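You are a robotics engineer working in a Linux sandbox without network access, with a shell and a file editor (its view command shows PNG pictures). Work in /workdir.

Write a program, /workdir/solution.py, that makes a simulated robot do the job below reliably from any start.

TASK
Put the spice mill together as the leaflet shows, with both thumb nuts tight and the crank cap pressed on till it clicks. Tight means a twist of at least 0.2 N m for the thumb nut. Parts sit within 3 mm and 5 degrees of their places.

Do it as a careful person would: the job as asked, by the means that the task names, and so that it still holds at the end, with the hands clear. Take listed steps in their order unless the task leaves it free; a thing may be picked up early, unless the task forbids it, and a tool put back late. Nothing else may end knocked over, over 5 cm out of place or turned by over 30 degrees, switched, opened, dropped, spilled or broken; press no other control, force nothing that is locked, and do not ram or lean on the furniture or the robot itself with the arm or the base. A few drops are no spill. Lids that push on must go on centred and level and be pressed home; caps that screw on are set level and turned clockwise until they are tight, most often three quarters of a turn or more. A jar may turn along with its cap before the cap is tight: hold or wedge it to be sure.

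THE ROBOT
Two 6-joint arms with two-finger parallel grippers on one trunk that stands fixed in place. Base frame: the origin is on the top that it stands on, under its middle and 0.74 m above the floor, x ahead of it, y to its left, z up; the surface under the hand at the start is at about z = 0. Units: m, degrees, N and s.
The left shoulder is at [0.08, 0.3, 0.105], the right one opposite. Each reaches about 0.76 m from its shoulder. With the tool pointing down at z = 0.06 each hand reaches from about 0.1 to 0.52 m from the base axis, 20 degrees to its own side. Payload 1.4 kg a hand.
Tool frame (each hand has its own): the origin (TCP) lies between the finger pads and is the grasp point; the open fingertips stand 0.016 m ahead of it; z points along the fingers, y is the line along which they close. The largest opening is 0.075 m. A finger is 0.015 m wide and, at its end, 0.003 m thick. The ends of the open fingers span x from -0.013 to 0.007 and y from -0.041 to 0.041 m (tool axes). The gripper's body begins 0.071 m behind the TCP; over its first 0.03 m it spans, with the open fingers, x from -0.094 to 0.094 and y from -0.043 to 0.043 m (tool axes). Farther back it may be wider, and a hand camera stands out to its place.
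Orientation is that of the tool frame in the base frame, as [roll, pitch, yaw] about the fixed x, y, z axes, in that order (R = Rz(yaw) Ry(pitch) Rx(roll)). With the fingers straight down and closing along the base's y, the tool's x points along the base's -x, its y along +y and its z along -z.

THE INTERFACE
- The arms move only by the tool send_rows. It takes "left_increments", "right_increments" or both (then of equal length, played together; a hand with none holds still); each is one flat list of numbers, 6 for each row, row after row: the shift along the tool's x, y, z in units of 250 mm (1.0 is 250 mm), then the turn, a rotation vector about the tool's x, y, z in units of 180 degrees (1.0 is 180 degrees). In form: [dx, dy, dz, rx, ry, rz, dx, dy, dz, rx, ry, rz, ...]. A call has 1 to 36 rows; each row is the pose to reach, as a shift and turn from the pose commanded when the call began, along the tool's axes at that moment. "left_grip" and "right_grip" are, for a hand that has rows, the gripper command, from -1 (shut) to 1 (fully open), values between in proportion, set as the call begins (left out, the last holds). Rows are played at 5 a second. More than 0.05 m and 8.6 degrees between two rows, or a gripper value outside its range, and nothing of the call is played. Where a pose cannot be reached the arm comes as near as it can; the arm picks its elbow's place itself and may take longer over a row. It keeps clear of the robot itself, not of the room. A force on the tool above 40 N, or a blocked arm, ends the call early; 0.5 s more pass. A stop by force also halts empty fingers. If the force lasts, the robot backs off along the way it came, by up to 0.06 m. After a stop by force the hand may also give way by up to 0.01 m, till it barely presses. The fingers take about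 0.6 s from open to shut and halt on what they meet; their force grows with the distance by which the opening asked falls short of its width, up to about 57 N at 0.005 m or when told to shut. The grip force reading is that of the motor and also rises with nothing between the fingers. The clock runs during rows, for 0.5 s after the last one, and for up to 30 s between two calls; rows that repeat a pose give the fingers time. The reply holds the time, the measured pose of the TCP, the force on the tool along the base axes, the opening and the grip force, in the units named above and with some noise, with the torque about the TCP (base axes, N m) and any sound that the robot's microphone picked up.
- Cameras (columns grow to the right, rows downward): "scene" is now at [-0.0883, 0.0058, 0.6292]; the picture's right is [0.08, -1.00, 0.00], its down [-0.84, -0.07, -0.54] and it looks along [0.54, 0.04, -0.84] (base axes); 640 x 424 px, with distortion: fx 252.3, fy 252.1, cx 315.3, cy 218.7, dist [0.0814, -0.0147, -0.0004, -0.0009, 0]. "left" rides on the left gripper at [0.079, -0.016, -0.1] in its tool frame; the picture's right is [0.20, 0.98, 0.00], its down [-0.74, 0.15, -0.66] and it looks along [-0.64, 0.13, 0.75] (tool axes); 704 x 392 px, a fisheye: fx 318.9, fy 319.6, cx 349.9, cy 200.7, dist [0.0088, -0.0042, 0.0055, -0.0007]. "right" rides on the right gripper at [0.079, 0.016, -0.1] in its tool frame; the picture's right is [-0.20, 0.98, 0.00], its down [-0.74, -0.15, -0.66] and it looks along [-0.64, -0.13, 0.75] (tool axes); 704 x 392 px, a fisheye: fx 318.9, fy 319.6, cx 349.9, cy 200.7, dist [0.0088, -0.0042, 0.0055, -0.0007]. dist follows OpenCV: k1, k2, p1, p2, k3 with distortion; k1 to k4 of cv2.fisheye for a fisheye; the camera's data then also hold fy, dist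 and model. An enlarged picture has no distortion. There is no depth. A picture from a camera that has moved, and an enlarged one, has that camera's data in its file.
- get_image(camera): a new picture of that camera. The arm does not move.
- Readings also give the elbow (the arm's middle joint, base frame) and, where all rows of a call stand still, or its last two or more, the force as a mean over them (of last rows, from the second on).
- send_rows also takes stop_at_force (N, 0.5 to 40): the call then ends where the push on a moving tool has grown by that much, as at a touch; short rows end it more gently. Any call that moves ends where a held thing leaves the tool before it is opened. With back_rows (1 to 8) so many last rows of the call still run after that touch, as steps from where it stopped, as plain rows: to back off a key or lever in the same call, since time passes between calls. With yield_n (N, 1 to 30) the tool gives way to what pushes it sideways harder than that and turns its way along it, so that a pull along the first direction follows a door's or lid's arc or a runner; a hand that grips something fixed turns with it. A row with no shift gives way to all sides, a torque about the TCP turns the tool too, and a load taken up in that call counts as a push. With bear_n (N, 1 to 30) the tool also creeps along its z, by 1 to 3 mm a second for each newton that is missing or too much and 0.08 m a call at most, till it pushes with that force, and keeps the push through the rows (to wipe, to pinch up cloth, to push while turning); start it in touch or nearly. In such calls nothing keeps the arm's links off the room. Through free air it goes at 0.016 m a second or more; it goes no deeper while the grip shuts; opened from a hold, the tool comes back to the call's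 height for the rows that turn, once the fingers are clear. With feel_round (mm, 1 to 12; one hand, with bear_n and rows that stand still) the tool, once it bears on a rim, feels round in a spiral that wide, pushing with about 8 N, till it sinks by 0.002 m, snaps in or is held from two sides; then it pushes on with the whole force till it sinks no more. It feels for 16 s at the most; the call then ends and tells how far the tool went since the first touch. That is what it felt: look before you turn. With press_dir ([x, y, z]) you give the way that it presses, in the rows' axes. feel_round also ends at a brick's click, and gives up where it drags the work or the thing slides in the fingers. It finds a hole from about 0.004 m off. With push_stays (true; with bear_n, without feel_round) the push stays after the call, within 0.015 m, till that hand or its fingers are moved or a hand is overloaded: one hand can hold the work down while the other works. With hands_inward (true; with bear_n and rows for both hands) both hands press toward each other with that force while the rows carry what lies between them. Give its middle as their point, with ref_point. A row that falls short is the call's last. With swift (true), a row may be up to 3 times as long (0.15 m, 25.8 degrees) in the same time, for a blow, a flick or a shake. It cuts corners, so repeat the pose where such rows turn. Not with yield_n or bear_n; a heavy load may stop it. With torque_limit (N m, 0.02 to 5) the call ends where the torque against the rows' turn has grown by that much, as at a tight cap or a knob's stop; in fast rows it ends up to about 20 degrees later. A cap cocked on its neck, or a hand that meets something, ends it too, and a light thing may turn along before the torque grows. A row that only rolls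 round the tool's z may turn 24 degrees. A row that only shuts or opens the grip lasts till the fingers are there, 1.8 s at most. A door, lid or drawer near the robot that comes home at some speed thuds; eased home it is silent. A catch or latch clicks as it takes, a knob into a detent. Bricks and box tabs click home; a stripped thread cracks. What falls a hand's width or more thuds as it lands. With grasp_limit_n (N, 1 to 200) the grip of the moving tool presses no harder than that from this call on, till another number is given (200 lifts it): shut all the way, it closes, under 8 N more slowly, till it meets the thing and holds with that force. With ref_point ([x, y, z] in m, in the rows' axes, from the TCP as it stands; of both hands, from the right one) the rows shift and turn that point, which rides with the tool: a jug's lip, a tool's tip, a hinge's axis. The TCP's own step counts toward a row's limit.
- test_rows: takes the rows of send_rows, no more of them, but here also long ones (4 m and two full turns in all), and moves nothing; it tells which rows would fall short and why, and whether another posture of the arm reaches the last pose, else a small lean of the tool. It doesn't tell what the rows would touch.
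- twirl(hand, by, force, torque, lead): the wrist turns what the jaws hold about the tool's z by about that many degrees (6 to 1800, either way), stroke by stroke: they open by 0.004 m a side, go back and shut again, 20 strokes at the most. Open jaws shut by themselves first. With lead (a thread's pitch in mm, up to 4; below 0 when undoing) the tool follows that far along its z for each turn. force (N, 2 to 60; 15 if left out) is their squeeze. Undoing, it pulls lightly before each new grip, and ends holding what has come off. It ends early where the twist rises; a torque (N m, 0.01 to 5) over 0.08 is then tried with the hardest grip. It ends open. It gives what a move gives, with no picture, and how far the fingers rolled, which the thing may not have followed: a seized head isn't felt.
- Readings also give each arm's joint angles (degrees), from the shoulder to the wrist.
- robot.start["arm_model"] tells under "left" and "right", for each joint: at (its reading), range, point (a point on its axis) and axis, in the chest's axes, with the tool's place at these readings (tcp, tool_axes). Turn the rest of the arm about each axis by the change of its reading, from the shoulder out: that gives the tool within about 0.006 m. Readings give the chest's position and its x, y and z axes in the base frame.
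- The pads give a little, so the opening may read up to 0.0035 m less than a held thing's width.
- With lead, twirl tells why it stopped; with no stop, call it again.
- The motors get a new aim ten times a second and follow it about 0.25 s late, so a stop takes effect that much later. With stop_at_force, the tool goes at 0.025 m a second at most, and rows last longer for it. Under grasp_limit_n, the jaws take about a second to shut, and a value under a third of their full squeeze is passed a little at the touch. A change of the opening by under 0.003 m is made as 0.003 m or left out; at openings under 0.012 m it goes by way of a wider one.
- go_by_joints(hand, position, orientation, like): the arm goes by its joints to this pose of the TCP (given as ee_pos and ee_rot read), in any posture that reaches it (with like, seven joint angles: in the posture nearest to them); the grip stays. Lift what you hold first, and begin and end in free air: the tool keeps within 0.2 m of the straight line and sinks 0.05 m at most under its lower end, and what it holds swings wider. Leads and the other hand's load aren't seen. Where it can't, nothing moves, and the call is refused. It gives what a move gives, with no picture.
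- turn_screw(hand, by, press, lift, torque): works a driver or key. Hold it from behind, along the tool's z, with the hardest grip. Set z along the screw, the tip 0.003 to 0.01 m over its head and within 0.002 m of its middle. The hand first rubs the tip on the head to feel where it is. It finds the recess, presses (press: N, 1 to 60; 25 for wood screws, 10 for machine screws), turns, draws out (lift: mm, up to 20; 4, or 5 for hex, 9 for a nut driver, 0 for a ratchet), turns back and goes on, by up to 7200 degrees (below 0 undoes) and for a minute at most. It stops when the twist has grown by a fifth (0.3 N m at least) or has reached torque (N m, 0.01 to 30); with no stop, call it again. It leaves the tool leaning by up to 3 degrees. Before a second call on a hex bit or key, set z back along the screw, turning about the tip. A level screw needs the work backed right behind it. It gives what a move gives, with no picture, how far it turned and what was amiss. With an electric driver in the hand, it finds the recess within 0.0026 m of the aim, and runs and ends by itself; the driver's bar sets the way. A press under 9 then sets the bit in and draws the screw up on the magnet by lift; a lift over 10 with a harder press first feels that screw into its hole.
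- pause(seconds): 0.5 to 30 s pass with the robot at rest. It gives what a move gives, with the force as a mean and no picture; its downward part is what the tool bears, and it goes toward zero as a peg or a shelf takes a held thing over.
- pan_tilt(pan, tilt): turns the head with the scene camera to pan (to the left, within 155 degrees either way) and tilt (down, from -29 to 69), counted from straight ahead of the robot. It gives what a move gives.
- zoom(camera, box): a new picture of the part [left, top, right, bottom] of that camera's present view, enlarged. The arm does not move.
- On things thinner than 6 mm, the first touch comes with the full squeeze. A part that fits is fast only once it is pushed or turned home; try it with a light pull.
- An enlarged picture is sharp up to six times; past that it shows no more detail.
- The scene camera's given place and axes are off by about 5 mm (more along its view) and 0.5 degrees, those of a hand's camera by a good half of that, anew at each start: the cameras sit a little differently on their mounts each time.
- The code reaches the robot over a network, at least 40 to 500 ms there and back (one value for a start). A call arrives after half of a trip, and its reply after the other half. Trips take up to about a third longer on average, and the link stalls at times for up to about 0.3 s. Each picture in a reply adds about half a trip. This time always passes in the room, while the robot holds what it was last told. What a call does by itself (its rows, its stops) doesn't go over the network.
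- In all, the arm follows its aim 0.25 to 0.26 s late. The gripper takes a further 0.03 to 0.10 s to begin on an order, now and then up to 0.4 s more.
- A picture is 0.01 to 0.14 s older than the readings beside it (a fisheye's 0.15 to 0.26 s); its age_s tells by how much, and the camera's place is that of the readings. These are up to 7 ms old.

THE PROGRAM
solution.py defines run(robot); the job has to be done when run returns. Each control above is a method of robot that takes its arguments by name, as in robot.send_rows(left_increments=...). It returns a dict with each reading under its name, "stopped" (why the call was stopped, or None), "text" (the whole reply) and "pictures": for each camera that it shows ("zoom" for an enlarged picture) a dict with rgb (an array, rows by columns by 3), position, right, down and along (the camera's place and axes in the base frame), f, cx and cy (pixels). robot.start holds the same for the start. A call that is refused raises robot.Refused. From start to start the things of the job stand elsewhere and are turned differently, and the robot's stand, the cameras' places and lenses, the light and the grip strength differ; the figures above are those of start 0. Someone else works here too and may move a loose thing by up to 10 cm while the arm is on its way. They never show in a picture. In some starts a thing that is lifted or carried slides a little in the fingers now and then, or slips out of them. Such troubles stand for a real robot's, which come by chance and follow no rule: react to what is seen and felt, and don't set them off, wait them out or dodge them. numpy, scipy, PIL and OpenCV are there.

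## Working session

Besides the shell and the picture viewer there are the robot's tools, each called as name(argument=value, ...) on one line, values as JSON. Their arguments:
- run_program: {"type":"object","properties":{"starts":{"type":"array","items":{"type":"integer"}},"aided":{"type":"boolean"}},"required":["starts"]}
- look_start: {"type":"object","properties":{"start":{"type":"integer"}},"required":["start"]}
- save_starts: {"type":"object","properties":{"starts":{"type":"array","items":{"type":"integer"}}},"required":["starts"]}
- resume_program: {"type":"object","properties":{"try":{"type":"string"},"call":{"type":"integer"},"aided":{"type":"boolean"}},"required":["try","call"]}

Start 0 reads:
time: 0.0
left_ee_pos: [0.399, 0.2919, 0.119]
left_ee_rot: [-178.8, 0.1, -179.5]
left_wrist_force: [0.6, 0.7, 0.3]
left_wrist_torque: [0.01, 0.01, 0.0]
left_grip_width: 0.0749
left_grasp_force: 0.1
left_joint angles: [0.6, 24.8, 0.0, 75.7, 79.4, 88.8, 1.1]
left_elbow: [0.191, 0.299, 0.3452]
right_ee_pos: [0.3992, -0.2931, 0.125]
right_ee_rot: [179.1, 0.0, 179.6]
right_wrist_force: [0.4, 0.2, -1.0]
right_wrist_torque: [0.02, -0.05, 0.01]
right_grip_width: 0.0749
right_grasp_force: 0.1
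right_joint angles: [0.6, 25.0, 0.0, 74.0, 81.0, 89.1, 1.0]
right_elbow: [0.192, -0.299, 0.3439]
chest position: [0.0001, 0.0001, 0.1049]
chest axes: [[1.0, 0.0, 0.0], [0.0, 1.0, 0.0], [0.0, 0.0, 1.0]]
head pan, tilt: [4.6, 57.0]
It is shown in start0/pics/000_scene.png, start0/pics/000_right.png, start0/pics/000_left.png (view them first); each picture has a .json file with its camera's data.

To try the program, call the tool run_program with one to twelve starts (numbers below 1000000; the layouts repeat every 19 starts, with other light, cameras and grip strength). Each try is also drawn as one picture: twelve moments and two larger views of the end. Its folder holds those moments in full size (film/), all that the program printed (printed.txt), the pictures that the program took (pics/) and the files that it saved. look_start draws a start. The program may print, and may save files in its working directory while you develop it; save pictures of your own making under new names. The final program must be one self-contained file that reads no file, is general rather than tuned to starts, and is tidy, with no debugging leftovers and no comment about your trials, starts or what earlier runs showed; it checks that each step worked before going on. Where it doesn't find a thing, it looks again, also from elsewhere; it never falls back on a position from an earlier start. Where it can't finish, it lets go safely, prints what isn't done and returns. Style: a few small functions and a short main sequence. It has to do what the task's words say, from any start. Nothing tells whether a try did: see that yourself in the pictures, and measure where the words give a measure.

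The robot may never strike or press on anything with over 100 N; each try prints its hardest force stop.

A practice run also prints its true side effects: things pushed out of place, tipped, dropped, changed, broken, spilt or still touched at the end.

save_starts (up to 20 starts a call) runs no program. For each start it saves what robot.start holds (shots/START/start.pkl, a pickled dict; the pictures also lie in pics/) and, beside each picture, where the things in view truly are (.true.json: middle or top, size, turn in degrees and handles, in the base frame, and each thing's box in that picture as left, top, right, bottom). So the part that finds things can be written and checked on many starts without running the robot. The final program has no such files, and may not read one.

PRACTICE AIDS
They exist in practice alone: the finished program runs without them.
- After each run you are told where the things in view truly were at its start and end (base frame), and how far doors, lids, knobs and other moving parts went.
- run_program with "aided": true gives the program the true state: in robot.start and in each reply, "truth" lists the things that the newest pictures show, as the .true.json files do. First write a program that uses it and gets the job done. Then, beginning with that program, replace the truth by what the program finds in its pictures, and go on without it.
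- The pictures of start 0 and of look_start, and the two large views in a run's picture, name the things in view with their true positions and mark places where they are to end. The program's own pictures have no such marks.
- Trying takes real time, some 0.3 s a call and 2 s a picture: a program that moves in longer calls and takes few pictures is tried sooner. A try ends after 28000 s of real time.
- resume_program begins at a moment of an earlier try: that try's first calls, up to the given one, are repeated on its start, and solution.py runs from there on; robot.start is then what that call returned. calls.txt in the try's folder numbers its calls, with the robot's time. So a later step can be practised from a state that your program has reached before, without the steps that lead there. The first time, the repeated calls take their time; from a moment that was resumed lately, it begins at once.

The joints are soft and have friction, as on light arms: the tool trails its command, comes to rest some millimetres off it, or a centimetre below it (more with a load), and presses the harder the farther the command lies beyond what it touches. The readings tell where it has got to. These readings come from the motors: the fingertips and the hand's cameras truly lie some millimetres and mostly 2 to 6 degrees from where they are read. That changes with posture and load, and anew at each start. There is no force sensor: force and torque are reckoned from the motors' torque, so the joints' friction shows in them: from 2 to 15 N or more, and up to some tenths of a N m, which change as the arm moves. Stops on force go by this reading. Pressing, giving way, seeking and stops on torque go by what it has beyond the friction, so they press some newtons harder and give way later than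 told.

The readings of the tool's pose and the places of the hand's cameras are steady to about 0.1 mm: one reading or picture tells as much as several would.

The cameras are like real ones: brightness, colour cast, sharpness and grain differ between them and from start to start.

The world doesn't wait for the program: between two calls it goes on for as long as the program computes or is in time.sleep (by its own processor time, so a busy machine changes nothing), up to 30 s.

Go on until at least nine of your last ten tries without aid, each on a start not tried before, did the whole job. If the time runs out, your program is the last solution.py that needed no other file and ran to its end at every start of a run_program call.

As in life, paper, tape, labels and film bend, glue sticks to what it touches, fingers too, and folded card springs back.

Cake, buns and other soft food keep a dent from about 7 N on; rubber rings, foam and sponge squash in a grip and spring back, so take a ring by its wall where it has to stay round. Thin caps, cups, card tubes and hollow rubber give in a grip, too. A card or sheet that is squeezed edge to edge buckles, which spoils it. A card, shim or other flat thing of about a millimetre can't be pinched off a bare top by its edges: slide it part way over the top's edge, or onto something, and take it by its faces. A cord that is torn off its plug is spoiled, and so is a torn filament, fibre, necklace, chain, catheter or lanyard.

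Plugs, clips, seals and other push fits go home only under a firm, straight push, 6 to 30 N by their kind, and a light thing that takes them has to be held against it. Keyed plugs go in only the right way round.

```bash
cd /workdir; ls -laR . | head -50; cat start0/pics/*.json; nproc; free -g; python3 --version; pip list 2>/dev/null
```

```text
.:
total 16
drwxr-xr-x  4 agent agent 4096 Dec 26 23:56 .
drwxr-xr-x 22 root  root  4096 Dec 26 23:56 ..
drwxr-xr-x  2 agent agent 4096 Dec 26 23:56 pics
drwxr-xr-x  3 agent agent 4096 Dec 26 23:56 start0

./pics:
total 8
drwxr-xr-x 2 agent agent 4096 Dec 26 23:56 .
drwxr-xr-x 4 agent agent 4096 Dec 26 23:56 ..

./start0:
total 12
drwxr-xr-x 3 agent agent 4096 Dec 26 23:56 .
drwxr-xr-x 4 agent agent 4096 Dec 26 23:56 ..
drwxr-xr-x 2 agent agent 4096 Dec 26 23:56 pics

./start0/pics:
total 1020
drwxr-xr-x 2 agent agent   4096 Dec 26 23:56 .
drwxr-xr-x 3 agent agent   4096 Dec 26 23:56 ..
-rw-r--r-- 1 agent agent    275 Jan  1  1970 000_left.json
-rw-r--r-- 1 agent agent 385282 Jan  1  1970 000_left.png
-rw-r--r-- 1 agent agent    276 Jan  1  1970 000_right.json
-rw-r--r-- 1 agent agent 283092 Jan  1  1970 000_right.png
-rw-r--r-- 1 agent agent    279 Jan  1  1970 000_scene.json
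-rw-r--r-- 1 agent agent 346691 Jan  1  1970 000_scene.png
{"position": [0.3196, 0.277, 0.2191], "right": [-0.2117, 0.9772, -0.0206], "down": [0.7364, 0.1733, 0.6539], "along": [0.6425, 0.1232, -0.7563], "f": 318.9, "cx": 349.9, "cy": 200.7, "fy": 319.6, "dist": [0.0088, -0.0042, 0.0055, -0.0007], "model": "fisheye", "age_s": 0.163}{"position": [0.3195, -0.2791, 0.2255], "right": [0.2101, 0.9775, 0.0151], "down": [0.7379, -0.1687, 0.6536], "along": [0.6415, -0.126, -0.7567], "f": 318.9, "cx": 349.9, "cy": 200.7, "fy": 319.6, "dist": [0.0088, -0.0042, 0.0055, -0.0007], "model": "fisheye", "age_s": 0.179}{"position": [-0.0883, 0.0058, 0.6292], "right": [0.0804, -0.9968, 0.0], "down": [-0.8362, -0.0674, -0.5443], "along": [0.5426, 0.0438, -0.8389], "f": 252.3, "cx": 315.3, "cy": 218.7, "fy": 252.1, "dist": [0.0814, -0.0147, -0.0004, -0.0009, 0], "model": "radial", "age_s": 0.019}2
               total        used        free      shared  buff/cache   available
Mem:               3           0           3           0           0           3
Swap:              0           0           0
Python 3.13.15
```

View /workdir/start0/pics/000_scene.png

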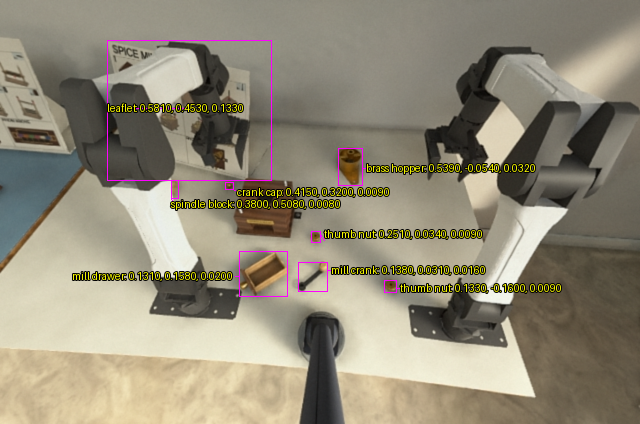

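View /workdir/start0/pics/000_right.png

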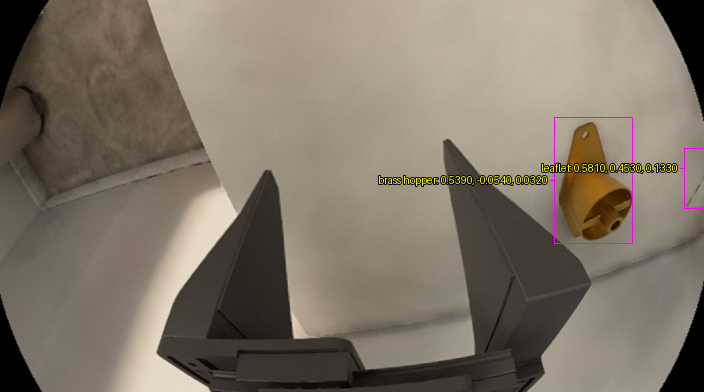

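View /workdir/start0/pics/000_left.png

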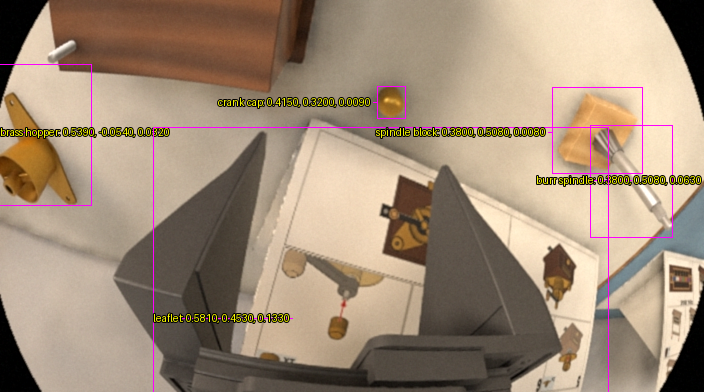

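save_starts(starts=[0,1,2,3,4,5,6,7,8,9,10,11,12,13,14,15,16,17,18])

```text
shots/0: start.pkl, pics/000_scene.true.json, pics/000_right.true.json, pics/000_left.true.json
shots/1: start.pkl, pics/000_scene.true.json, pics/000_right.true.json, pics/000_left.true.json
shots/2: start.pkl, pics/000_scene.true.json, pics/000_right.true.json, pics/000_left.true.json
shots/3: start.pkl, pics/000_scene.true.json, pics/000_right.true.json, pics/000_left.true.json
shots/4: start.pkl, pics/000_scene.true.json, pics/000_right.true.json, pics/000_left.true.json
shots/5: start.pkl, pics/000_scene.true.json, pics/000_right.true.json, pics/000_left.true.json
shots/6: start.pkl, pics/000_scene.true.json, pics/000_right.true.json, pics/000_left.true.json
shots/7: start.pkl, pics/000_scene.true.json, pics/000_right.true.json, pics/000_left.true.json
shots/8: start.pkl, pics/000_scene.true.json, pics/000_right.true.json, pics/000_left.true.json
shots/9: start.pkl, pics/000_scene.true.json, pics/000_right.true.json, pics/000_left.true.json
shots/10: start.pkl, pics/000_scene.true.json, pics/000_right.true.json, pics/000_left.true.json
shots/11: start.pkl, pics/000_scene.true.json, pics/000_right.true.json, pics/000_left.true.json
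shots/12: start.pkl, pics/000_scene.true.json, pics/000_right.true.json, pics/000_left.true.json
shots/13: start.pkl, pics/000_scene.true.json, pics/000_right.true.json, pics/000_left.true.json
shots/14: start.pkl, pics/000_scene.true.json, pics/000_right.true.json, pics/000_left.true.json
shots/15: start.pkl, pics/000_scene.true.json, pics/000_right.true.json, pics/000_left.true.json
shots/16: start.pkl, pics/000_scene.true.json, pics/000_right.true.json, pics/000_left.true.json
shots/17: start.pkl, pics/000_scene.true.json, pics/000_right.true.json, pics/000_left.true.json
shots/18: start.pkl, pics/000_scene.true.json, pics/000_right.true.json, pics/000_left.true.json
```

look_start(start=1)

```text
time: 0.0
left_ee_pos: [0.398, 0.2923, 0.1152]
left_ee_rot: [-178.9, -0.3, -179.7]
left_wrist_force: [-0.7, -0.1, 0.3]
left_wrist_torque: [-0.04, 0.01, -0.02]
left_grip_width: 0.075
left_grasp_force: 0.1
left_joint angles: [0.7, 24.9, 0.0, 76.4, 78.9, 88.9, 0.9]
left_elbow: [0.1909, 0.298, 0.3442]
right_ee_pos: [0.4001, -0.2926, 0.1225]
right_ee_rot: [178.9, -0.3, 179.8]
right_wrist_force: [-0.4, -0.2, 0.4]
right_wrist_torque: [0.0, -0.04, -0.03]
right_grip_width: 0.075
right_grasp_force: 0.0
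right_joint angles: [0.6, 25.6, 0.0, 73.8, 81.0, 88.9, 0.8]
right_elbow: [0.1939, -0.299, 0.3432]
chest position: [0.0001, 0.0, 0.105]
chest axes: [[1.0, 0.0, 0.0], [0.0, 1.0, 0.0], [0.0, 0.0, 1.0]]
head pan, tilt: [-20.2, 55.3]
pictures: runs/002_start1/pics/000_scene.png, runs/002_start1/pics/000_right.png, runs/002_start1/pics/000_left.png
```

```bash
cd /workdir; mkdir -p tmp; python3 -c "
import cv2,numpy as np
for n,rs in enumerate([range(0,6),range(6,12),range(12,18)]):
    ims=[cv2.imread(f'shots/{i}/pics/000_scene.png') for i in rs]
    ims=[cv2.resize(i,(640,424)) for i in ims]
    cv2.imwrite(f'tmp/m{n}.png',np.vstack([np.hstack(ims[0:2]),np.hstack(ims[2:4]),np.hstack(ims[4:6])]))
"
```

```text
(no output)
```

View /workdir/tmp/m0.png

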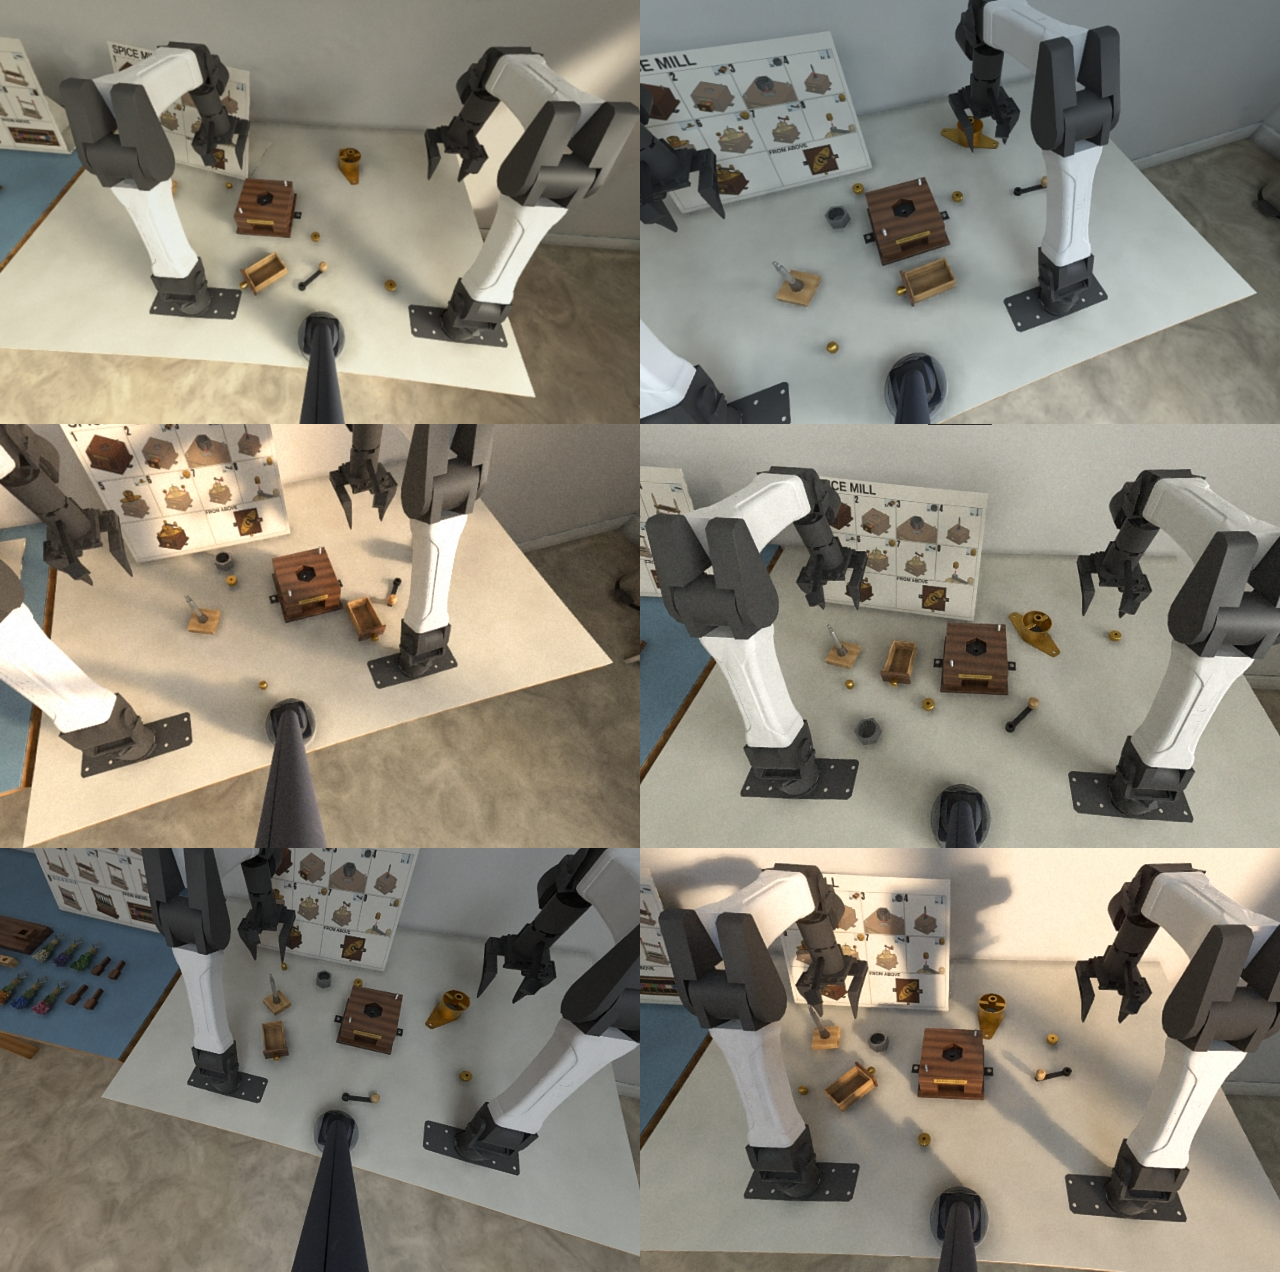

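View /workdir/tmp/m1.png

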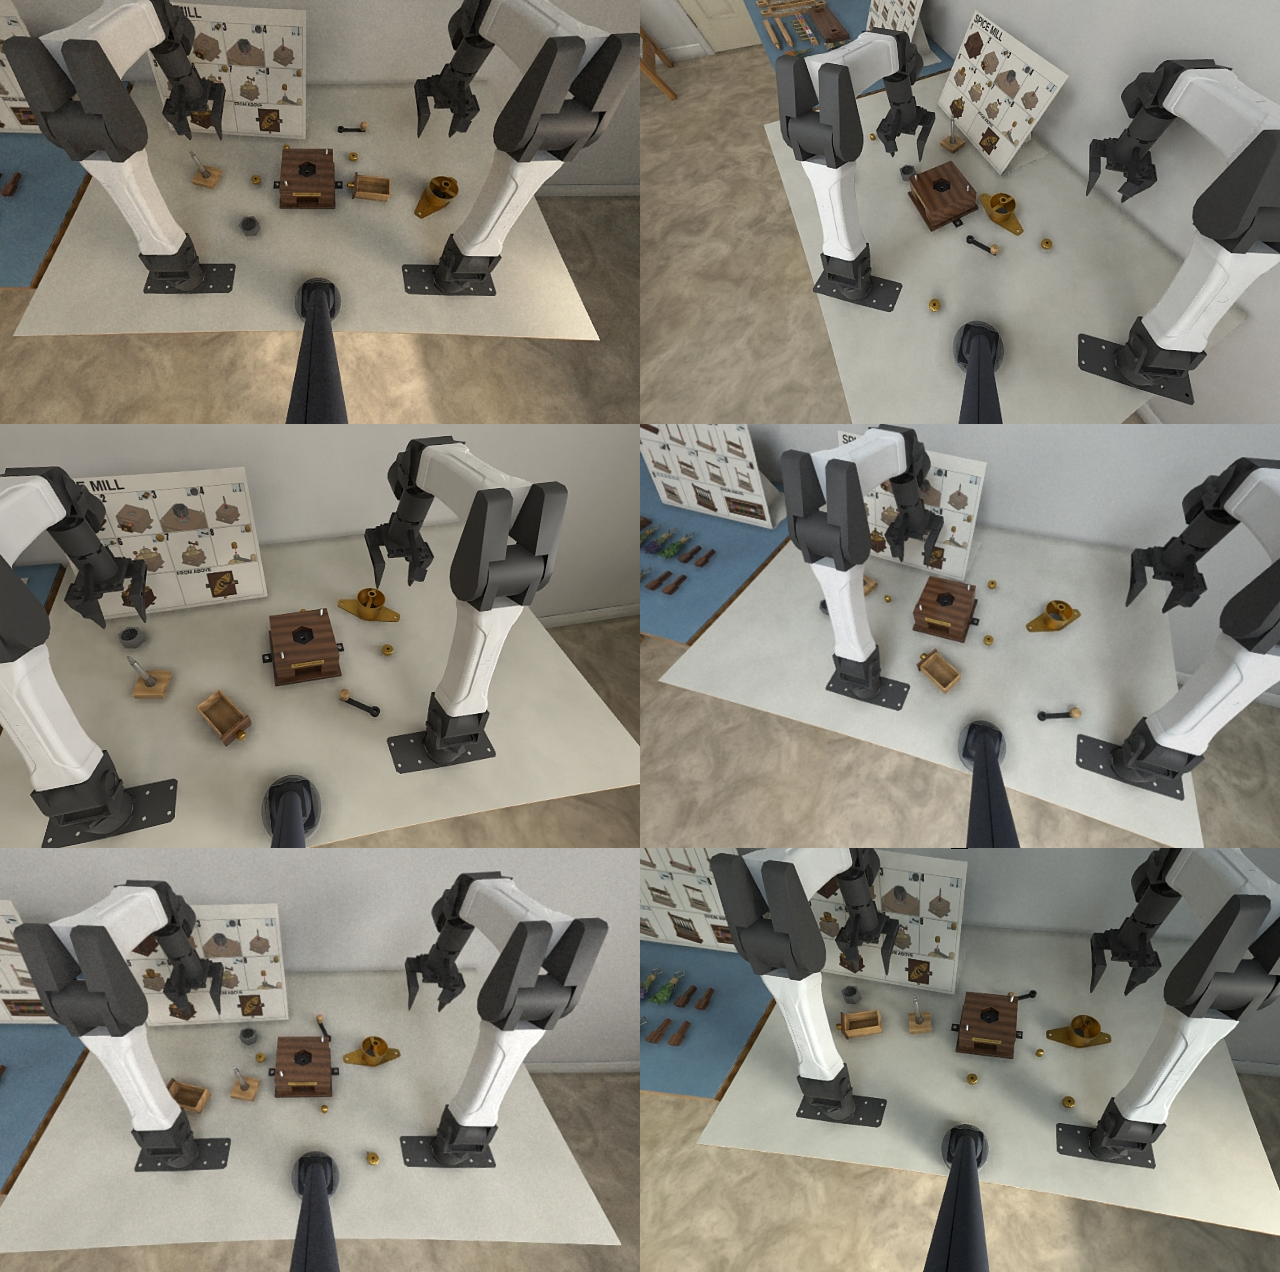

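View /workdir/tmp/m2.png

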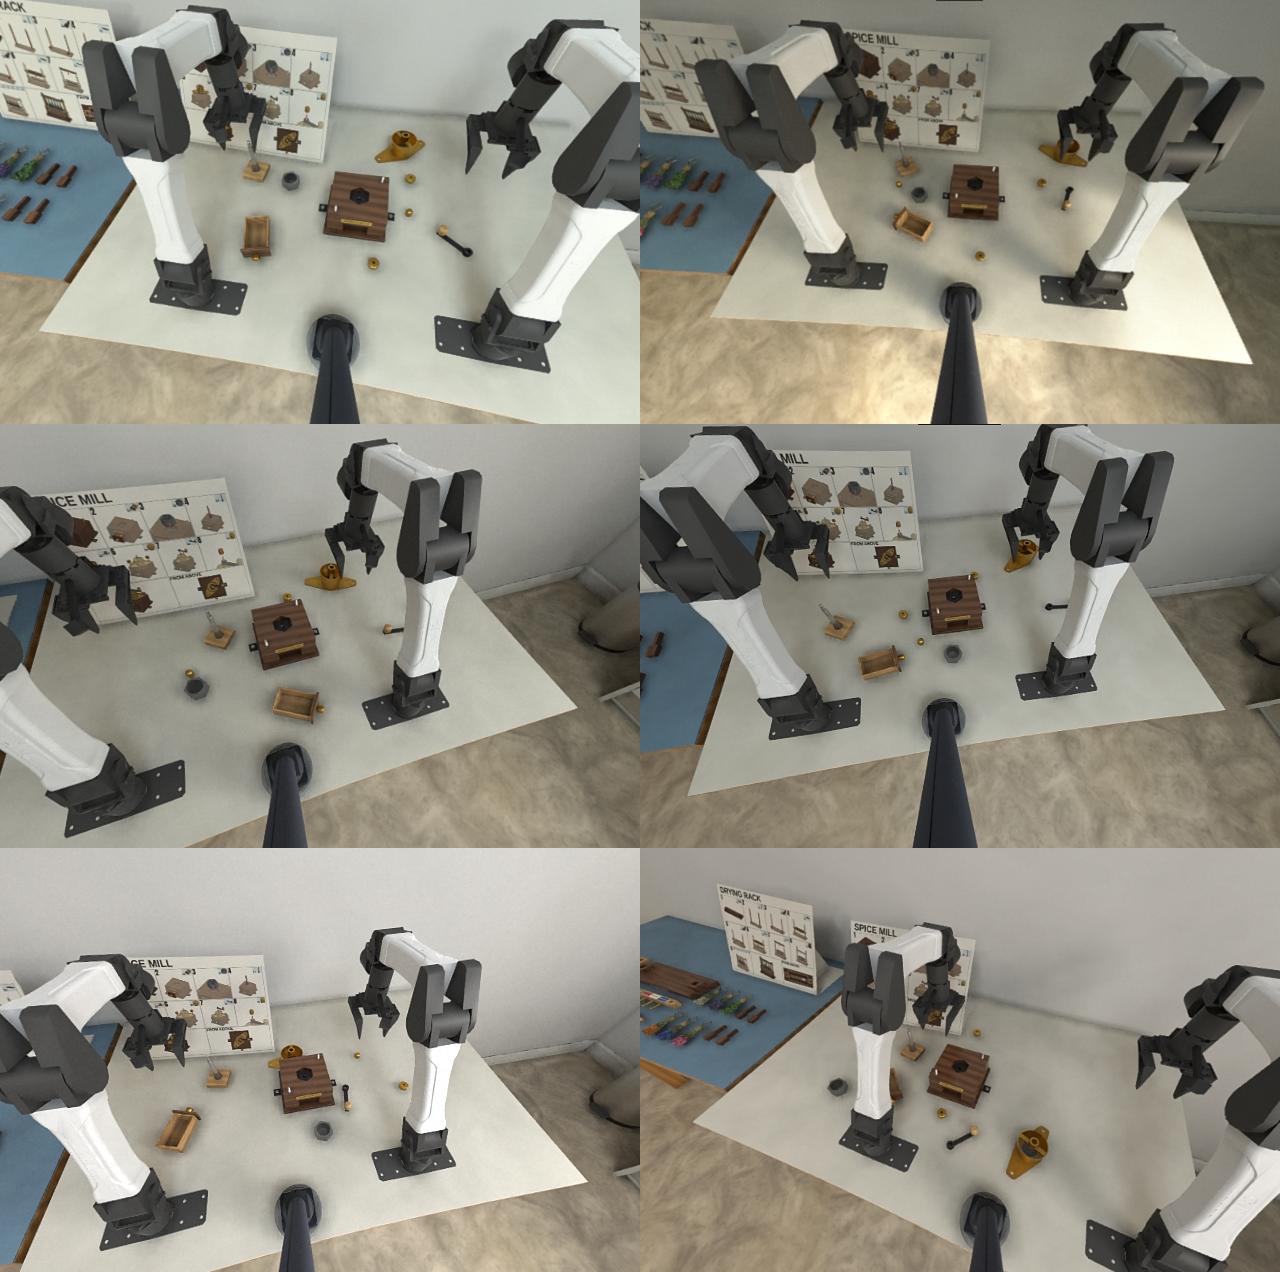

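```bash
cd /workdir; python3 -c "
import json
for i in range(19):
    d={}
    for c in ['scene','left','right']:
        for t in json.load(open(f'shots/{i}/pics/000_{c}.true.json'))['things']:
            d[(t['name'],tuple(t['centre']))]=t
    print(i,' | '.join(f\"{k[0].split()[-1]} {k[1][0]:.2f},{k[1][1]:.2f} {t['yaw']:.0f}\" for k,t in sorted(d.items())))
    if i<4: print({k[0]:t['size'] for k,t in d.items()})
"
```

```text
0 hopper 0.54,-0.05 16 | spindle 0.38,0.51 -83 | cap 0.41,0.32 -14 | leaflet 0.58,0.45 -103 | crank 0.14,0.03 -44 | drawer 0.13,0.16 -140 | block 0.38,0.51 -83 | nut 0.13,-0.16 -130 | nut 0.25,0.03 -29
{'mill drawer': [0.065, 0.114, 0.039], 'burr spindle': [0.025, 0.025, 0.11], 'brass hopper': [0.168, 0.07, 0.063], 'mill crank': [0.09, 0.021, 0.033], 'thumb nut': [0.027, 0.025, 0.018], 'crank cap': [0.018, 0.018, 0.018], 'leaflet': [0.42, 0.193, 0.265], 'spindle block': [0.06, 0.06, 0.016]}
1 hopper 0.55,-0.31 50 | spindle 0.25,0.17 -123 | cap 0.12,0.12 -164 | leaflet 0.62,0.17 -90 | crank 0.33,-0.39 -93 | drawer 0.18,-0.07 -177 | burr 0.40,0.07 -12 | block 0.25,0.17 -123 | nut 0.36,-0.20 98 | nut 0.46,0.01 167 | key 0.32,0.71 -87
{'mill drawer': [0.065, 0.114, 0.039], 'ring burr': [0.044, 0.051, 0.026], 'burr spindle': [0.025, 0.025, 0.11], 'brass hopper': [0.168, 0.07, 0.063], 'mill crank': [0.09, 0.021, 0.033], 'thumb nut': [0.027, 0.025, 0.018], 'crank cap': [0.018, 0.018, 0.018], 'spindle block': [0.06, 0.06, 0.016], 'leaflet': [0.42, 0.193, 0.265], 'wooden key': [0.02, 0.071, 0.012]}
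2 hopper 0.33,-0.47 -178 | spindle 0.30,0.14 -112 | cap 0.10,0.04 -80 | leaflet 0.63,0.08 -90 | crank 0.26,-0.34 143 | drawer 0.19,-0.23 -86 | burr 0.47,0.07 -155 | block 0.30,0.14 -112 | nut 0.20,-0.43 16 | nut 0.40,0.06 9 | key 0.32,0.66 -87 | key 0.32,0.71 -93
{'mill drawer': [0.065, 0.114, 0.039], 'ring burr': [0.044, 0.051, 0.026], 'burr spindle': [0.025, 0.025, 0.11], 'brass hopper': [0.168, 0.07, 0.063], 'mill crank': [0.09, 0.021, 0.033], 'thumb nut': [0.027, 0.025, 0.018], 'crank cap': [0.018, 0.018, 0.018], 'spindle block': [0.06, 0.06, 0.016], 'leaflet': [0.42, 0.193, 0.265], 'wooden key': [0.02, 0.071, 0.012]}
3 hopper 0.43,-0.17 39 | spindle 0.33,0.29 -103 | cap 0.26,0.26 131 | leaflet 0.58,0.18 -97 | crank 0.20,-0.12 -44 | drawer 0.31,0.15 -95 | burr 0.15,0.19 -107 | block 0.33,0.29 -103 | nut 0.21,0.08 63 | nut 0.42,-0.36 -179
{'mill drawer': [0.065, 0.114, 0.039], 'ring burr': [0.044, 0.051, 0.026], 'burr spindle': [0.025, 0.025, 0.11], 'brass hopper': [0.168, 0.07, 0.063], 'mill crank': [0.09, 0.021, 0.033], 'thumb nut': [0.027, 0.025, 0.018], 'crank cap': [0.018, 0.018, 0.018], 'spindle block': [0.06, 0.06, 0.016], 'leaflet': [0.42, 0.193, 0.265]}
4 hopper 0.43,-0.23 -36 | spindle 0.33,0.26 -126 | cap 0.47,0.28 76 | leaflet 0.63,0.18 -90 | crank 0.10,-0.04 -81 | drawer 0.20,0.22 -65 | burr 0.45,0.14 158 | block 0.33,0.26 -126 | nut 0.23,-0.28 -41 | nut 0.46,0.04 178
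5 hopper 0.51,-0.06 172 | spindle 0.40,0.35 -81 | cap 0.25,0.36 -148 | leaflet 0.62,0.26 -91 | crank 0.32,-0.21 107 | drawer 0.27,0.25 51 | burr 0.39,0.22 26 | block 0.40,0.35 -81 | nut 0.14,0.08 -143 | nut 0.42,-0.22 41
6 hopper 0.28,-0.32 -45 | spindle 0.35,0.32 -105 | cap 0.45,0.10 57 | leaflet 0.60,0.24 -94 | crank 0.53,-0.10 -91 | drawer 0.31,-0.14 172 | burr 0.19,0.18 -114 | block 0.35,0.32 -105 | nut 0.34,0.18 -155 | nut 0.42,-0.10 31
7 hopper 0.36,0.01 51 | spindle 0.59,0.22 -119 | cap 0.55,0.49 4 | leaflet 0.71,0.12 -135 | crank 0.24,0.04 -106 | drawer 0.36,0.52 -60 | burr 0.42,0.31 3 | block 0.59,0.22 -119 | nut 0.06,0.11 93 | nut 0.29,-0.12 -146
8 hopper 0.43,-0.26 -120 | spindle 0.30,0.27 -101 | cap 0.44,-0.09 -58 | leaflet 0.61,0.21 -88 | crank 0.17,-0.17 54 | drawer 0.18,0.11 -54 | burr 0.43,0.32 168 | block 0.30,0.27 -101 | nut 0.29,-0.27 -116 | nut 0.31,-0.52 171 | key 0.32,0.71 -87
9 hopper 0.39,-0.12 126 | spindle 0.35,0.46 -109 | cap 0.33,0.36 15 | leaflet 0.57,0.37 -94 | crank 0.12,-0.15 -70 | drawer 0.15,0.15 152 | burr 0.25,0.51 -67 | block 0.35,0.46 -109 | nut 0.27,0.04 103 | nut 0.47,0.08 146
10 hopper 0.33,-0.16 97 | spindle 0.22,0.18 -101 | cap 0.16,-0.02 -63 | leaflet 0.55,0.30 -86 | crank 0.42,-0.03 20 | drawer 0.20,0.33 164 | burr 0.39,0.20 88 | block 0.22,0.18 -101 | nut 0.04,-0.13 129 | nut 0.32,0.15 171
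11 hopper 0.34,-0.26 -87 | spindle 0.32,0.17 -74 | cap 0.27,-0.16 39 | leaflet 0.55,0.29 -94 | crank 0.45,-0.11 116 | drawer 0.29,0.33 -160 | burr 0.39,0.38 -60 | block 0.32,0.17 -74 | nut 0.14,-0.23 -128 | nut 0.17,0.00 -141
12 hopper 0.56,-0.13 -56 | spindle 0.42,0.27 -96 | cap 0.34,-0.15 99 | leaflet 0.59,0.29 -93 | crank 0.27,-0.25 52 | drawer 0.20,0.21 -77 | burr 0.39,0.17 148 | block 0.42,0.27 -96 | nut 0.18,-0.07 -55 | nut 0.45,-0.15 -180
13 hopper 0.52,-0.32 -117 | spindle 0.43,0.21 -59 | cap 0.35,0.22 44 | leaflet 0.62,0.18 -92 | crank 0.34,-0.30 160 | drawer 0.21,0.16 157 | burr 0.31,0.15 -114 | block 0.43,0.21 -59 | nut 0.13,-0.04 159 | nut 0.39,-0.23 159
14 hopper 0.49,-0.26 -109 | spindle 0.38,0.10 -124 | cap 0.29,0.18 -86 | leaflet 0.60,0.19 -91 | crank 0.26,-0.38 83 | drawer 0.13,-0.06 -30 | burr 0.24,0.16 7 | block 0.38,0.10 -124 | nut 0.31,-0.47 89 | nut 0.46,-0.11 151 | key 0.32,0.71 -87
15 hopper 0.50,-0.33 -55 | spindle 0.30,0.26 -118 | cap 0.23,0.04 77 | leaflet 0.60,0.21 -94 | crank 0.29,-0.39 -95 | drawer 0.17,0.14 9 | burr 0.17,-0.04 109 | block 0.30,0.26 -118 | nut 0.32,0.08 169 | nut 0.44,-0.15 111 | key 0.32,0.71 -87
16 hopper 0.43,-0.05 -94 | spindle 0.41,0.19 -101 | cap 0.41,-0.27 -17 | leaflet 0.61,0.21 -96 | crank 0.26,-0.18 168 | drawer 0.26,0.28 70 | burr 0.17,-0.09 98 | block 0.41,0.19 -101 | nut 0.18,-0.40 149 | nut 0.27,-0.36 -100 | key 0.32,0.71 -87
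17 hopper 0.19,-0.06 159 | spindle 0.37,0.37 -98 | cap 0.44,0.16 -8 | leaflet 0.58,0.46 -84 | crank 0.15,0.10 -40 | drawer 0.21,0.36 -49 | burr 0.16,0.50 -9 | block 0.37,0.37 -98 | nut 0.20,0.18 143 | nut 0.53,0.20 -154
18 hopper 0.44,-0.17 -156 | spindle 0.47,0.27 -123 | cap 0.29,0.12 -115 | leaflet 0.63,0.18 -90 | crank 0.22,-0.21 -151 | drawer 0.26,0.23 -92 | burr 0.47,0.16 -175 | block 0.47,0.27 -123 | nut 0.19,-0.10 175 | nut 0.33,-0.30 -64
```

```bash
cd /workdir; cat > solution.py <<'E'
import numpy as np
def run(robot):
    print(robot.start.keys())
    for t in robot.start.get('truth',[]): print(t)
    for box in ([0,30,240,220],[20,50,130,130],[110,40,220,120],[20,100,130,180],[110,90,220,170],[50,140,240,220],
                [215,170,325,270],[140,250,200,310],[250,250,330,310],[180,180,230,235],[365,170,415,205]):
        r=robot.zoom(camera='scene',box=box)
        print({k:(v if k!='rgb' else v.shape) for k,v in r['pictures']['zoom'].items()}, r.keys())
    print(r['text'])
E
```

```text
(no output)
```

run_program(starts=[1], aided=true)

```text
start 1: the program ran to its end; ended at 4 s after 11 calls; force stops 0; side effects: none; picture: runs/003_start1/film.png
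truly, at the start (base frame, m): mill drawer middle [0.176, -0.065, 0.02], turned -177.0 degrees; ring burr middle [0.395, 0.071, 0.013], turned -12.0 degrees; burr spindle middle [0.254, 0.168, 0.063], turned -123.0 degrees; brass hopper middle [0.548, -0.31, 0.032], turned 50.0 degrees; mill crank middle [0.327, -0.386, 0.016], turned -93.0 degrees; thumb nut middle [0.464, 0.012, 0.009], turned 167.0 degrees; thumb nut middle [0.36, -0.204, 0.009], turned 98.0 degrees; crank cap middle [0.119, 0.124, 0.009], turned -164.0 degrees; spindle block middle [0.254, 0.168, 0.008], turned -123.0 degrees; leaflet middle [0.623, 0.175, 0.133], turned -90.0 degrees; wooden key middle [0.315, 0.711, 0.006], turned -87.0 degrees
truly, at the end (base frame, m): mill drawer middle [0.176, -0.065, 0.02], turned -177.0 degrees; ring burr middle [0.395, 0.071, 0.013], turned -12.0 degrees; burr spindle middle [0.254, 0.168, 0.063], turned -123.0 degrees; brass hopper middle [0.548, -0.31, 0.032], turned 50.0 degrees; mill crank middle [0.327, -0.386, 0.016], turned -93.0 degrees; thumb nut middle [0.464, 0.012, 0.009], turned 167.0 degrees; thumb nut middle [0.36, -0.204, 0.009], turned 98.0 degrees; crank cap middle [0.119, 0.124, 0.009], turned -164.0 degrees; spindle block middle [0.254, 0.168, 0.008], turned -123.0 degrees; leaflet middle [0.623, 0.175, 0.133], turned -90.0 degrees; wooden key middle [0.315, 0.711, 0.006], turned -87.0 degrees
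7,  0.    ]), 'down': array([-0.7721,  0.2837, -0.5687]), 'along': array([ 0.5338, -0.1961, -0.8226]), 'f': 1761.9, 'cx': 1100.8, 'cy': 674.5, 'age_s': 0.032, 'rgb': (422, 640, 3)} dict_keys(['stopped', 'text', '5.34 times; it has an f, cx and cy of its own', 'truth', 'pictures'])
{'position': array([-0.0908, -0.0255,  0.6312]), 'right': array([-0.3449, -0.9387,  0.    ]), 'down': array([-0.7721,  0.2837, -0.5687]), 'along': array([ 0.5338, -0.1961, -0.8226]), 'f': 1178.7, 'cx': 906.3, 'cy': 348.1, 'age_s': 0.042, 'rgb': (422, 640, 3)} dict_keys(['stopped', 'text', '3.57 times; it has an f, cx and cy of its own', 'truth', 'pictures'])
{'position': array([-0.0908, -0.0255,  0.6312]), 'right': array([-0.3449, -0.9387,  0.    ]), 'down': array([-0.7721,  0.2837, -0.5687]), 'along': array([ 0.5338, -0.1961, -0.8226]), 'f': 1396.4, 'cx': 509.7, 'cy': 205.7, 'age_s': 0.028, 'rgb': (422, 640, 3)} dict_keys(['stopped', 'text', '4.23 times; it has an f, cx and cy of its own', 'truth', 'pictures'])
{'position': array([-0.0908, -0.0255,  0.6312]), 'right': array([-0.3449, -0.9387,  0.    ]), 'down': array([-0.7721,  0.2837, -0.5687]), 'along': array([ 0.5338, -0.1961, -0.8226]), 'f': 2350.9, 'cx': 1334.1, 'cy': -218.5, 'age_s': 0.047, 'rgb': (422, 640, 3)} dict_keys(['stopped', 'text', '7.12 times; it has an f, cx and cy of its own', 'truth', 'pictures'])
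{'position': array([-0.0908, -0.0255,  0.6312]), 'right': array([-0.3449, -0.9387,  0.    ]), 'down': array([-0.7721,  0.2837, -0.5687]), 'along': array([ 0.5338, -0.1961, -0.8226]), 'f': 2338.1, 'cx': 497.8, 'cy': -221.3, 'age_s': 0.034, 'rgb': (422, 640, 3)} dict_keys(['stopped', 'text', '7.08 times; it has an f, cx and cy of its own', 'truth', 'pictures'])
{'position': array([-0.0908, -0.0255,  0.6312]), 'right': array([-0.3449, -0.9387,  0.    ]), 'down': array([-0.7721,  0.2837, -0.5687]), 'along': array([ 0.5338, -0.1961, -0.8226]), 'f': 2549.1, 'cx': 1161.9, 'cy': 296.7, 'age_s': 0.043, 'rgb': (422, 640, 3)} dict_keys(['stopped', 'text', '7.72 times; it has an f, cx and cy of its own', 'truth', 'pictures'])
{'position': array([-0.0908, -0.0255,  0.6312]), 'right': array([-0.3449, -0.9387,  0.    ]), 'down': array([-0.7721,  0.2837, -0.5687]), 'along': array([ 0.5338, -0.1961, -0.8226]), 'f': 3988.9, 'cx': -577.7, 'cy': 586.5, 'age_s': 0.04, 'rgb': (422, 640, 3)} dict_keys(['stopped', 'text', '12.08 times; it has an f, cx and cy of its own', 'truth', 'pictures'])
12.08 times; it has an f, cx and cy of its own
```

```bash
cd /workdir; ls -R runs/003_start1; cat runs/003_start1/calls.txt; head -c 3000 runs/003_start1/printed.txt
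cat > mont.py <<'E'
import sys,cv2,numpy as np
def mont(files,out,cols=2,w=None):
    ims=[cv2.imread(f) if isinstance(f,str) else f for f in files]
    if w: ims=[cv2.resize(i,(w,int(i.shape[0]*w/i.shape[1])),interpolation=cv2.INTER_AREA) for i in ims]
    H=max(i.shape[0] for i in ims);W=max(i.shape[1] for i in ims)
    rows=(len(ims)+cols-1)//cols
    M=np.zeros((H*rows,W*cols,3),np.uint8)
    for k,i in enumerate(ims):
        M[k//cols*H:k//cols*H+i.shape[0],k%cols*W:k%cols*W+i.shape[1]]=i
        if isinstance(files[k],str): cv2.putText(M,files[k].split('/')[-1][:-4],(k%cols*W+3,k//cols*H+14),0,0.45,(0,255,255),1)
    cv2.imwrite(out,M)
if __name__=='__main__':
    mont(sys.argv[4:],sys.argv[1],int(sys.argv[2]),int(sys.argv[3]) or None)
E
python3 mont.py tmp/a.png 2 0 $(ls runs/003_start1/pics/*zoom*.png | head -6); python3 mont.py tmp/b.png 2 0 $(ls runs/003_start1/pics/*zoom*.png | tail -5)
```

```text
runs/003_start1:
calls.txt
film
film.png
pics
printed.txt
solution.py

runs/003_start1/film:
00_0s.png
01_0s.png
02_0s.png
03_0s.png
04_0s.png
05_0s.png
06_4s.png
07_4s.png
08_4s.png
09_4s.png
10_4s.png
11_4s.png

runs/003_start1/pics:
000_left.json
000_left.png
000_right.json
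000_right.png
000_scene.json
000_scene.png
001_zoom.json
001_zoom.png
002_zoom.json
002_zoom.png
003_zoom.json
003_zoom.png
004_zoom.json
004_zoom.png
005_zoom.json
005_zoom.png
006_zoom.json
006_zoom.png
007_zoom.json
007_zoom.png
008_zoom.json
008_zoom.png
009_zoom.json
009_zoom.png
010_zoom.json
010_zoom.png
011_zoom.json
011_zoom.png
1 0.1 s zoom
2 0.5 s zoom
3 0.8 s zoom
4 1.1 s zoom
5 1.4 s zoom
6 1.8 s zoom
7 2.1 s zoom
8 2.4 s zoom
9 2.7 s zoom
10 3.0 s zoom
11 3.4 s zoom
dict_keys(['stopped', 'text', 'time', 'left_ee_pos', 'left_ee_rot', 'left_wrist_force', 'left_wrist_torque', 'left_grip_width', 'left_grasp_force', 'left_joint angles', 'left_elbow', 'right_ee_pos', 'right_ee_rot', 'right_wrist_force', 'right_wrist_torque', 'right_grip_width', 'right_grasp_force', 'right_joint angles', 'right_elbow', 'chest position', 'chest axes', 'head pan, tilt', 'truth', 'pictures', 'arm_model'])
{'name': 'mill drawer', 'centre': [0.176, -0.065, 0.02], 'size': [0.065, 0.114, 0.039], 'yaw': -177.0, 'tilt': 0, 'foot_top_z': [0.0, 0.039]}
{'name': 'ring burr', 'centre': [0.395, 0.071, 0.013], 'size': [0.044, 0.051, 0.026], 'yaw': -12.0, 'tilt': 0, 'foot_top_z': [0.0, 0.026]}
{'name': 'burr spindle', 'centre': [0.254, 0.168, 0.063], 'size': [0.025, 0.025, 0.11], 'yaw': -123.0, 'tilt': 0, 'foot_top_z': [0.008, 0.118]}
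{'name': 'brass hopper', 'centre': [0.548, -0.31, 0.032], 'size': [0.168, 0.07, 0.063], 'yaw': 50.0, 'tilt': 0, 'foot_top_z': [0.0, 0.063]}
{'name': 'mill crank', 'centre': [0.327, -0.386, 0.016], 'size': [0.09, 0.021, 0.033], 'yaw': -93.0, 'tilt': 0, 'foot_top_z': [0.0, 0.033]}
{'name': 'thumb nut', 'centre': [0.464, 0.012, 0.009], 'size': [0.027, 0.025, 0.018], 'yaw': 167.0, 'tilt': 0, 'foot_top_z': [0.0, 0.018]}
{'name': 'thumb nut', 'centre': [0.36, -0.204, 0.009], 'size': [0.027, 0.025, 0.018], 'yaw': 98.0, 'tilt': 0, 'foot_top_z': [0.0, 0.018]}
{'name': 'crank cap', 'centre': [0.119, 0.124, 0.009], 'size': [0.018, 0.018, 0.018], 'yaw': -164.0, 'tilt': 0, 'foot_top_z': [0.0, 0.018]}
{'name': 'spindle block', 'centre': [0.254, 0.168, 0.008], 'size': [0.06, 0.06, 0.016], 'yaw': -123.0, 'tilt': 0, 'foot_top_z': [0.0, 0.016]}
{'name': 'leaflet', 'centre': [0.623, 0.175, 0.133], 'size': [0.42, 0.193, 0.265], 'yaw': -90.0, 'tilt': 0, 'foot_top_z': [0.0, 0.265]}
{'name': 'wooden key', 'centre': [0.315, 0.711, 0.006], 'size': [0.02, 0.071, 0.012], 'yaw': -87.0, 'tilt': 0, 'foot_top_z': [0.0, 0.012]}
{'position': array([-0.0908, -0.0255,  0.6312]), 'right': array([-0.3449, -0.9387,  0.    ]), 'down': array([-0.7721,  0.2837, -0.5687]), 'along': array([ 0.5338, -0.1961, -0.8226]), 'f': 754.2, 'cx': 739.3, 'cy': 419.3, 'age_s': 0.033, 'rgb': (422, 640, 3)} dict_keys(['stopped', 'text', '2.28 times; it has an f, cx and cy of its own', 'truth', 'pictures'])
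{'position': array([-0.0908, -0.0255,  0.6312]), 'right': array([-0.3449, -0.9387,  0.    ]), 'down': array([-0.7721,  0.2837, -0.5687]), 'along': array([ 0.5338, -0.1961, -0.8226]), 'f': 1782.0, 'cx': 1554.1, 'cy': 875.3, 'age_s': 0.053, 'rgb': (422, 640, 3)} dict_keys(['stopped', 'text', '5.40 times; it has an f, cx and cy of its own', 'truth', 'pictures'])
{'position': array([-0.0908, -0.0255,  0.6312]), 'right': array([-0.3449, -0.9387,  0.    ]), 'down': array([-0.7721,  0.2837, -0.5687]), 'along': array([ 0.5338, -0.1961, -0.8226]), 'f': 1776.5, 'cx': 1102.5, 'cy': 935.7, 'age_s': 0.039, 'rgb': (422, 640, 3)} dict_keys(['stopped', 'text', '5.38 times; it has an f, c
```

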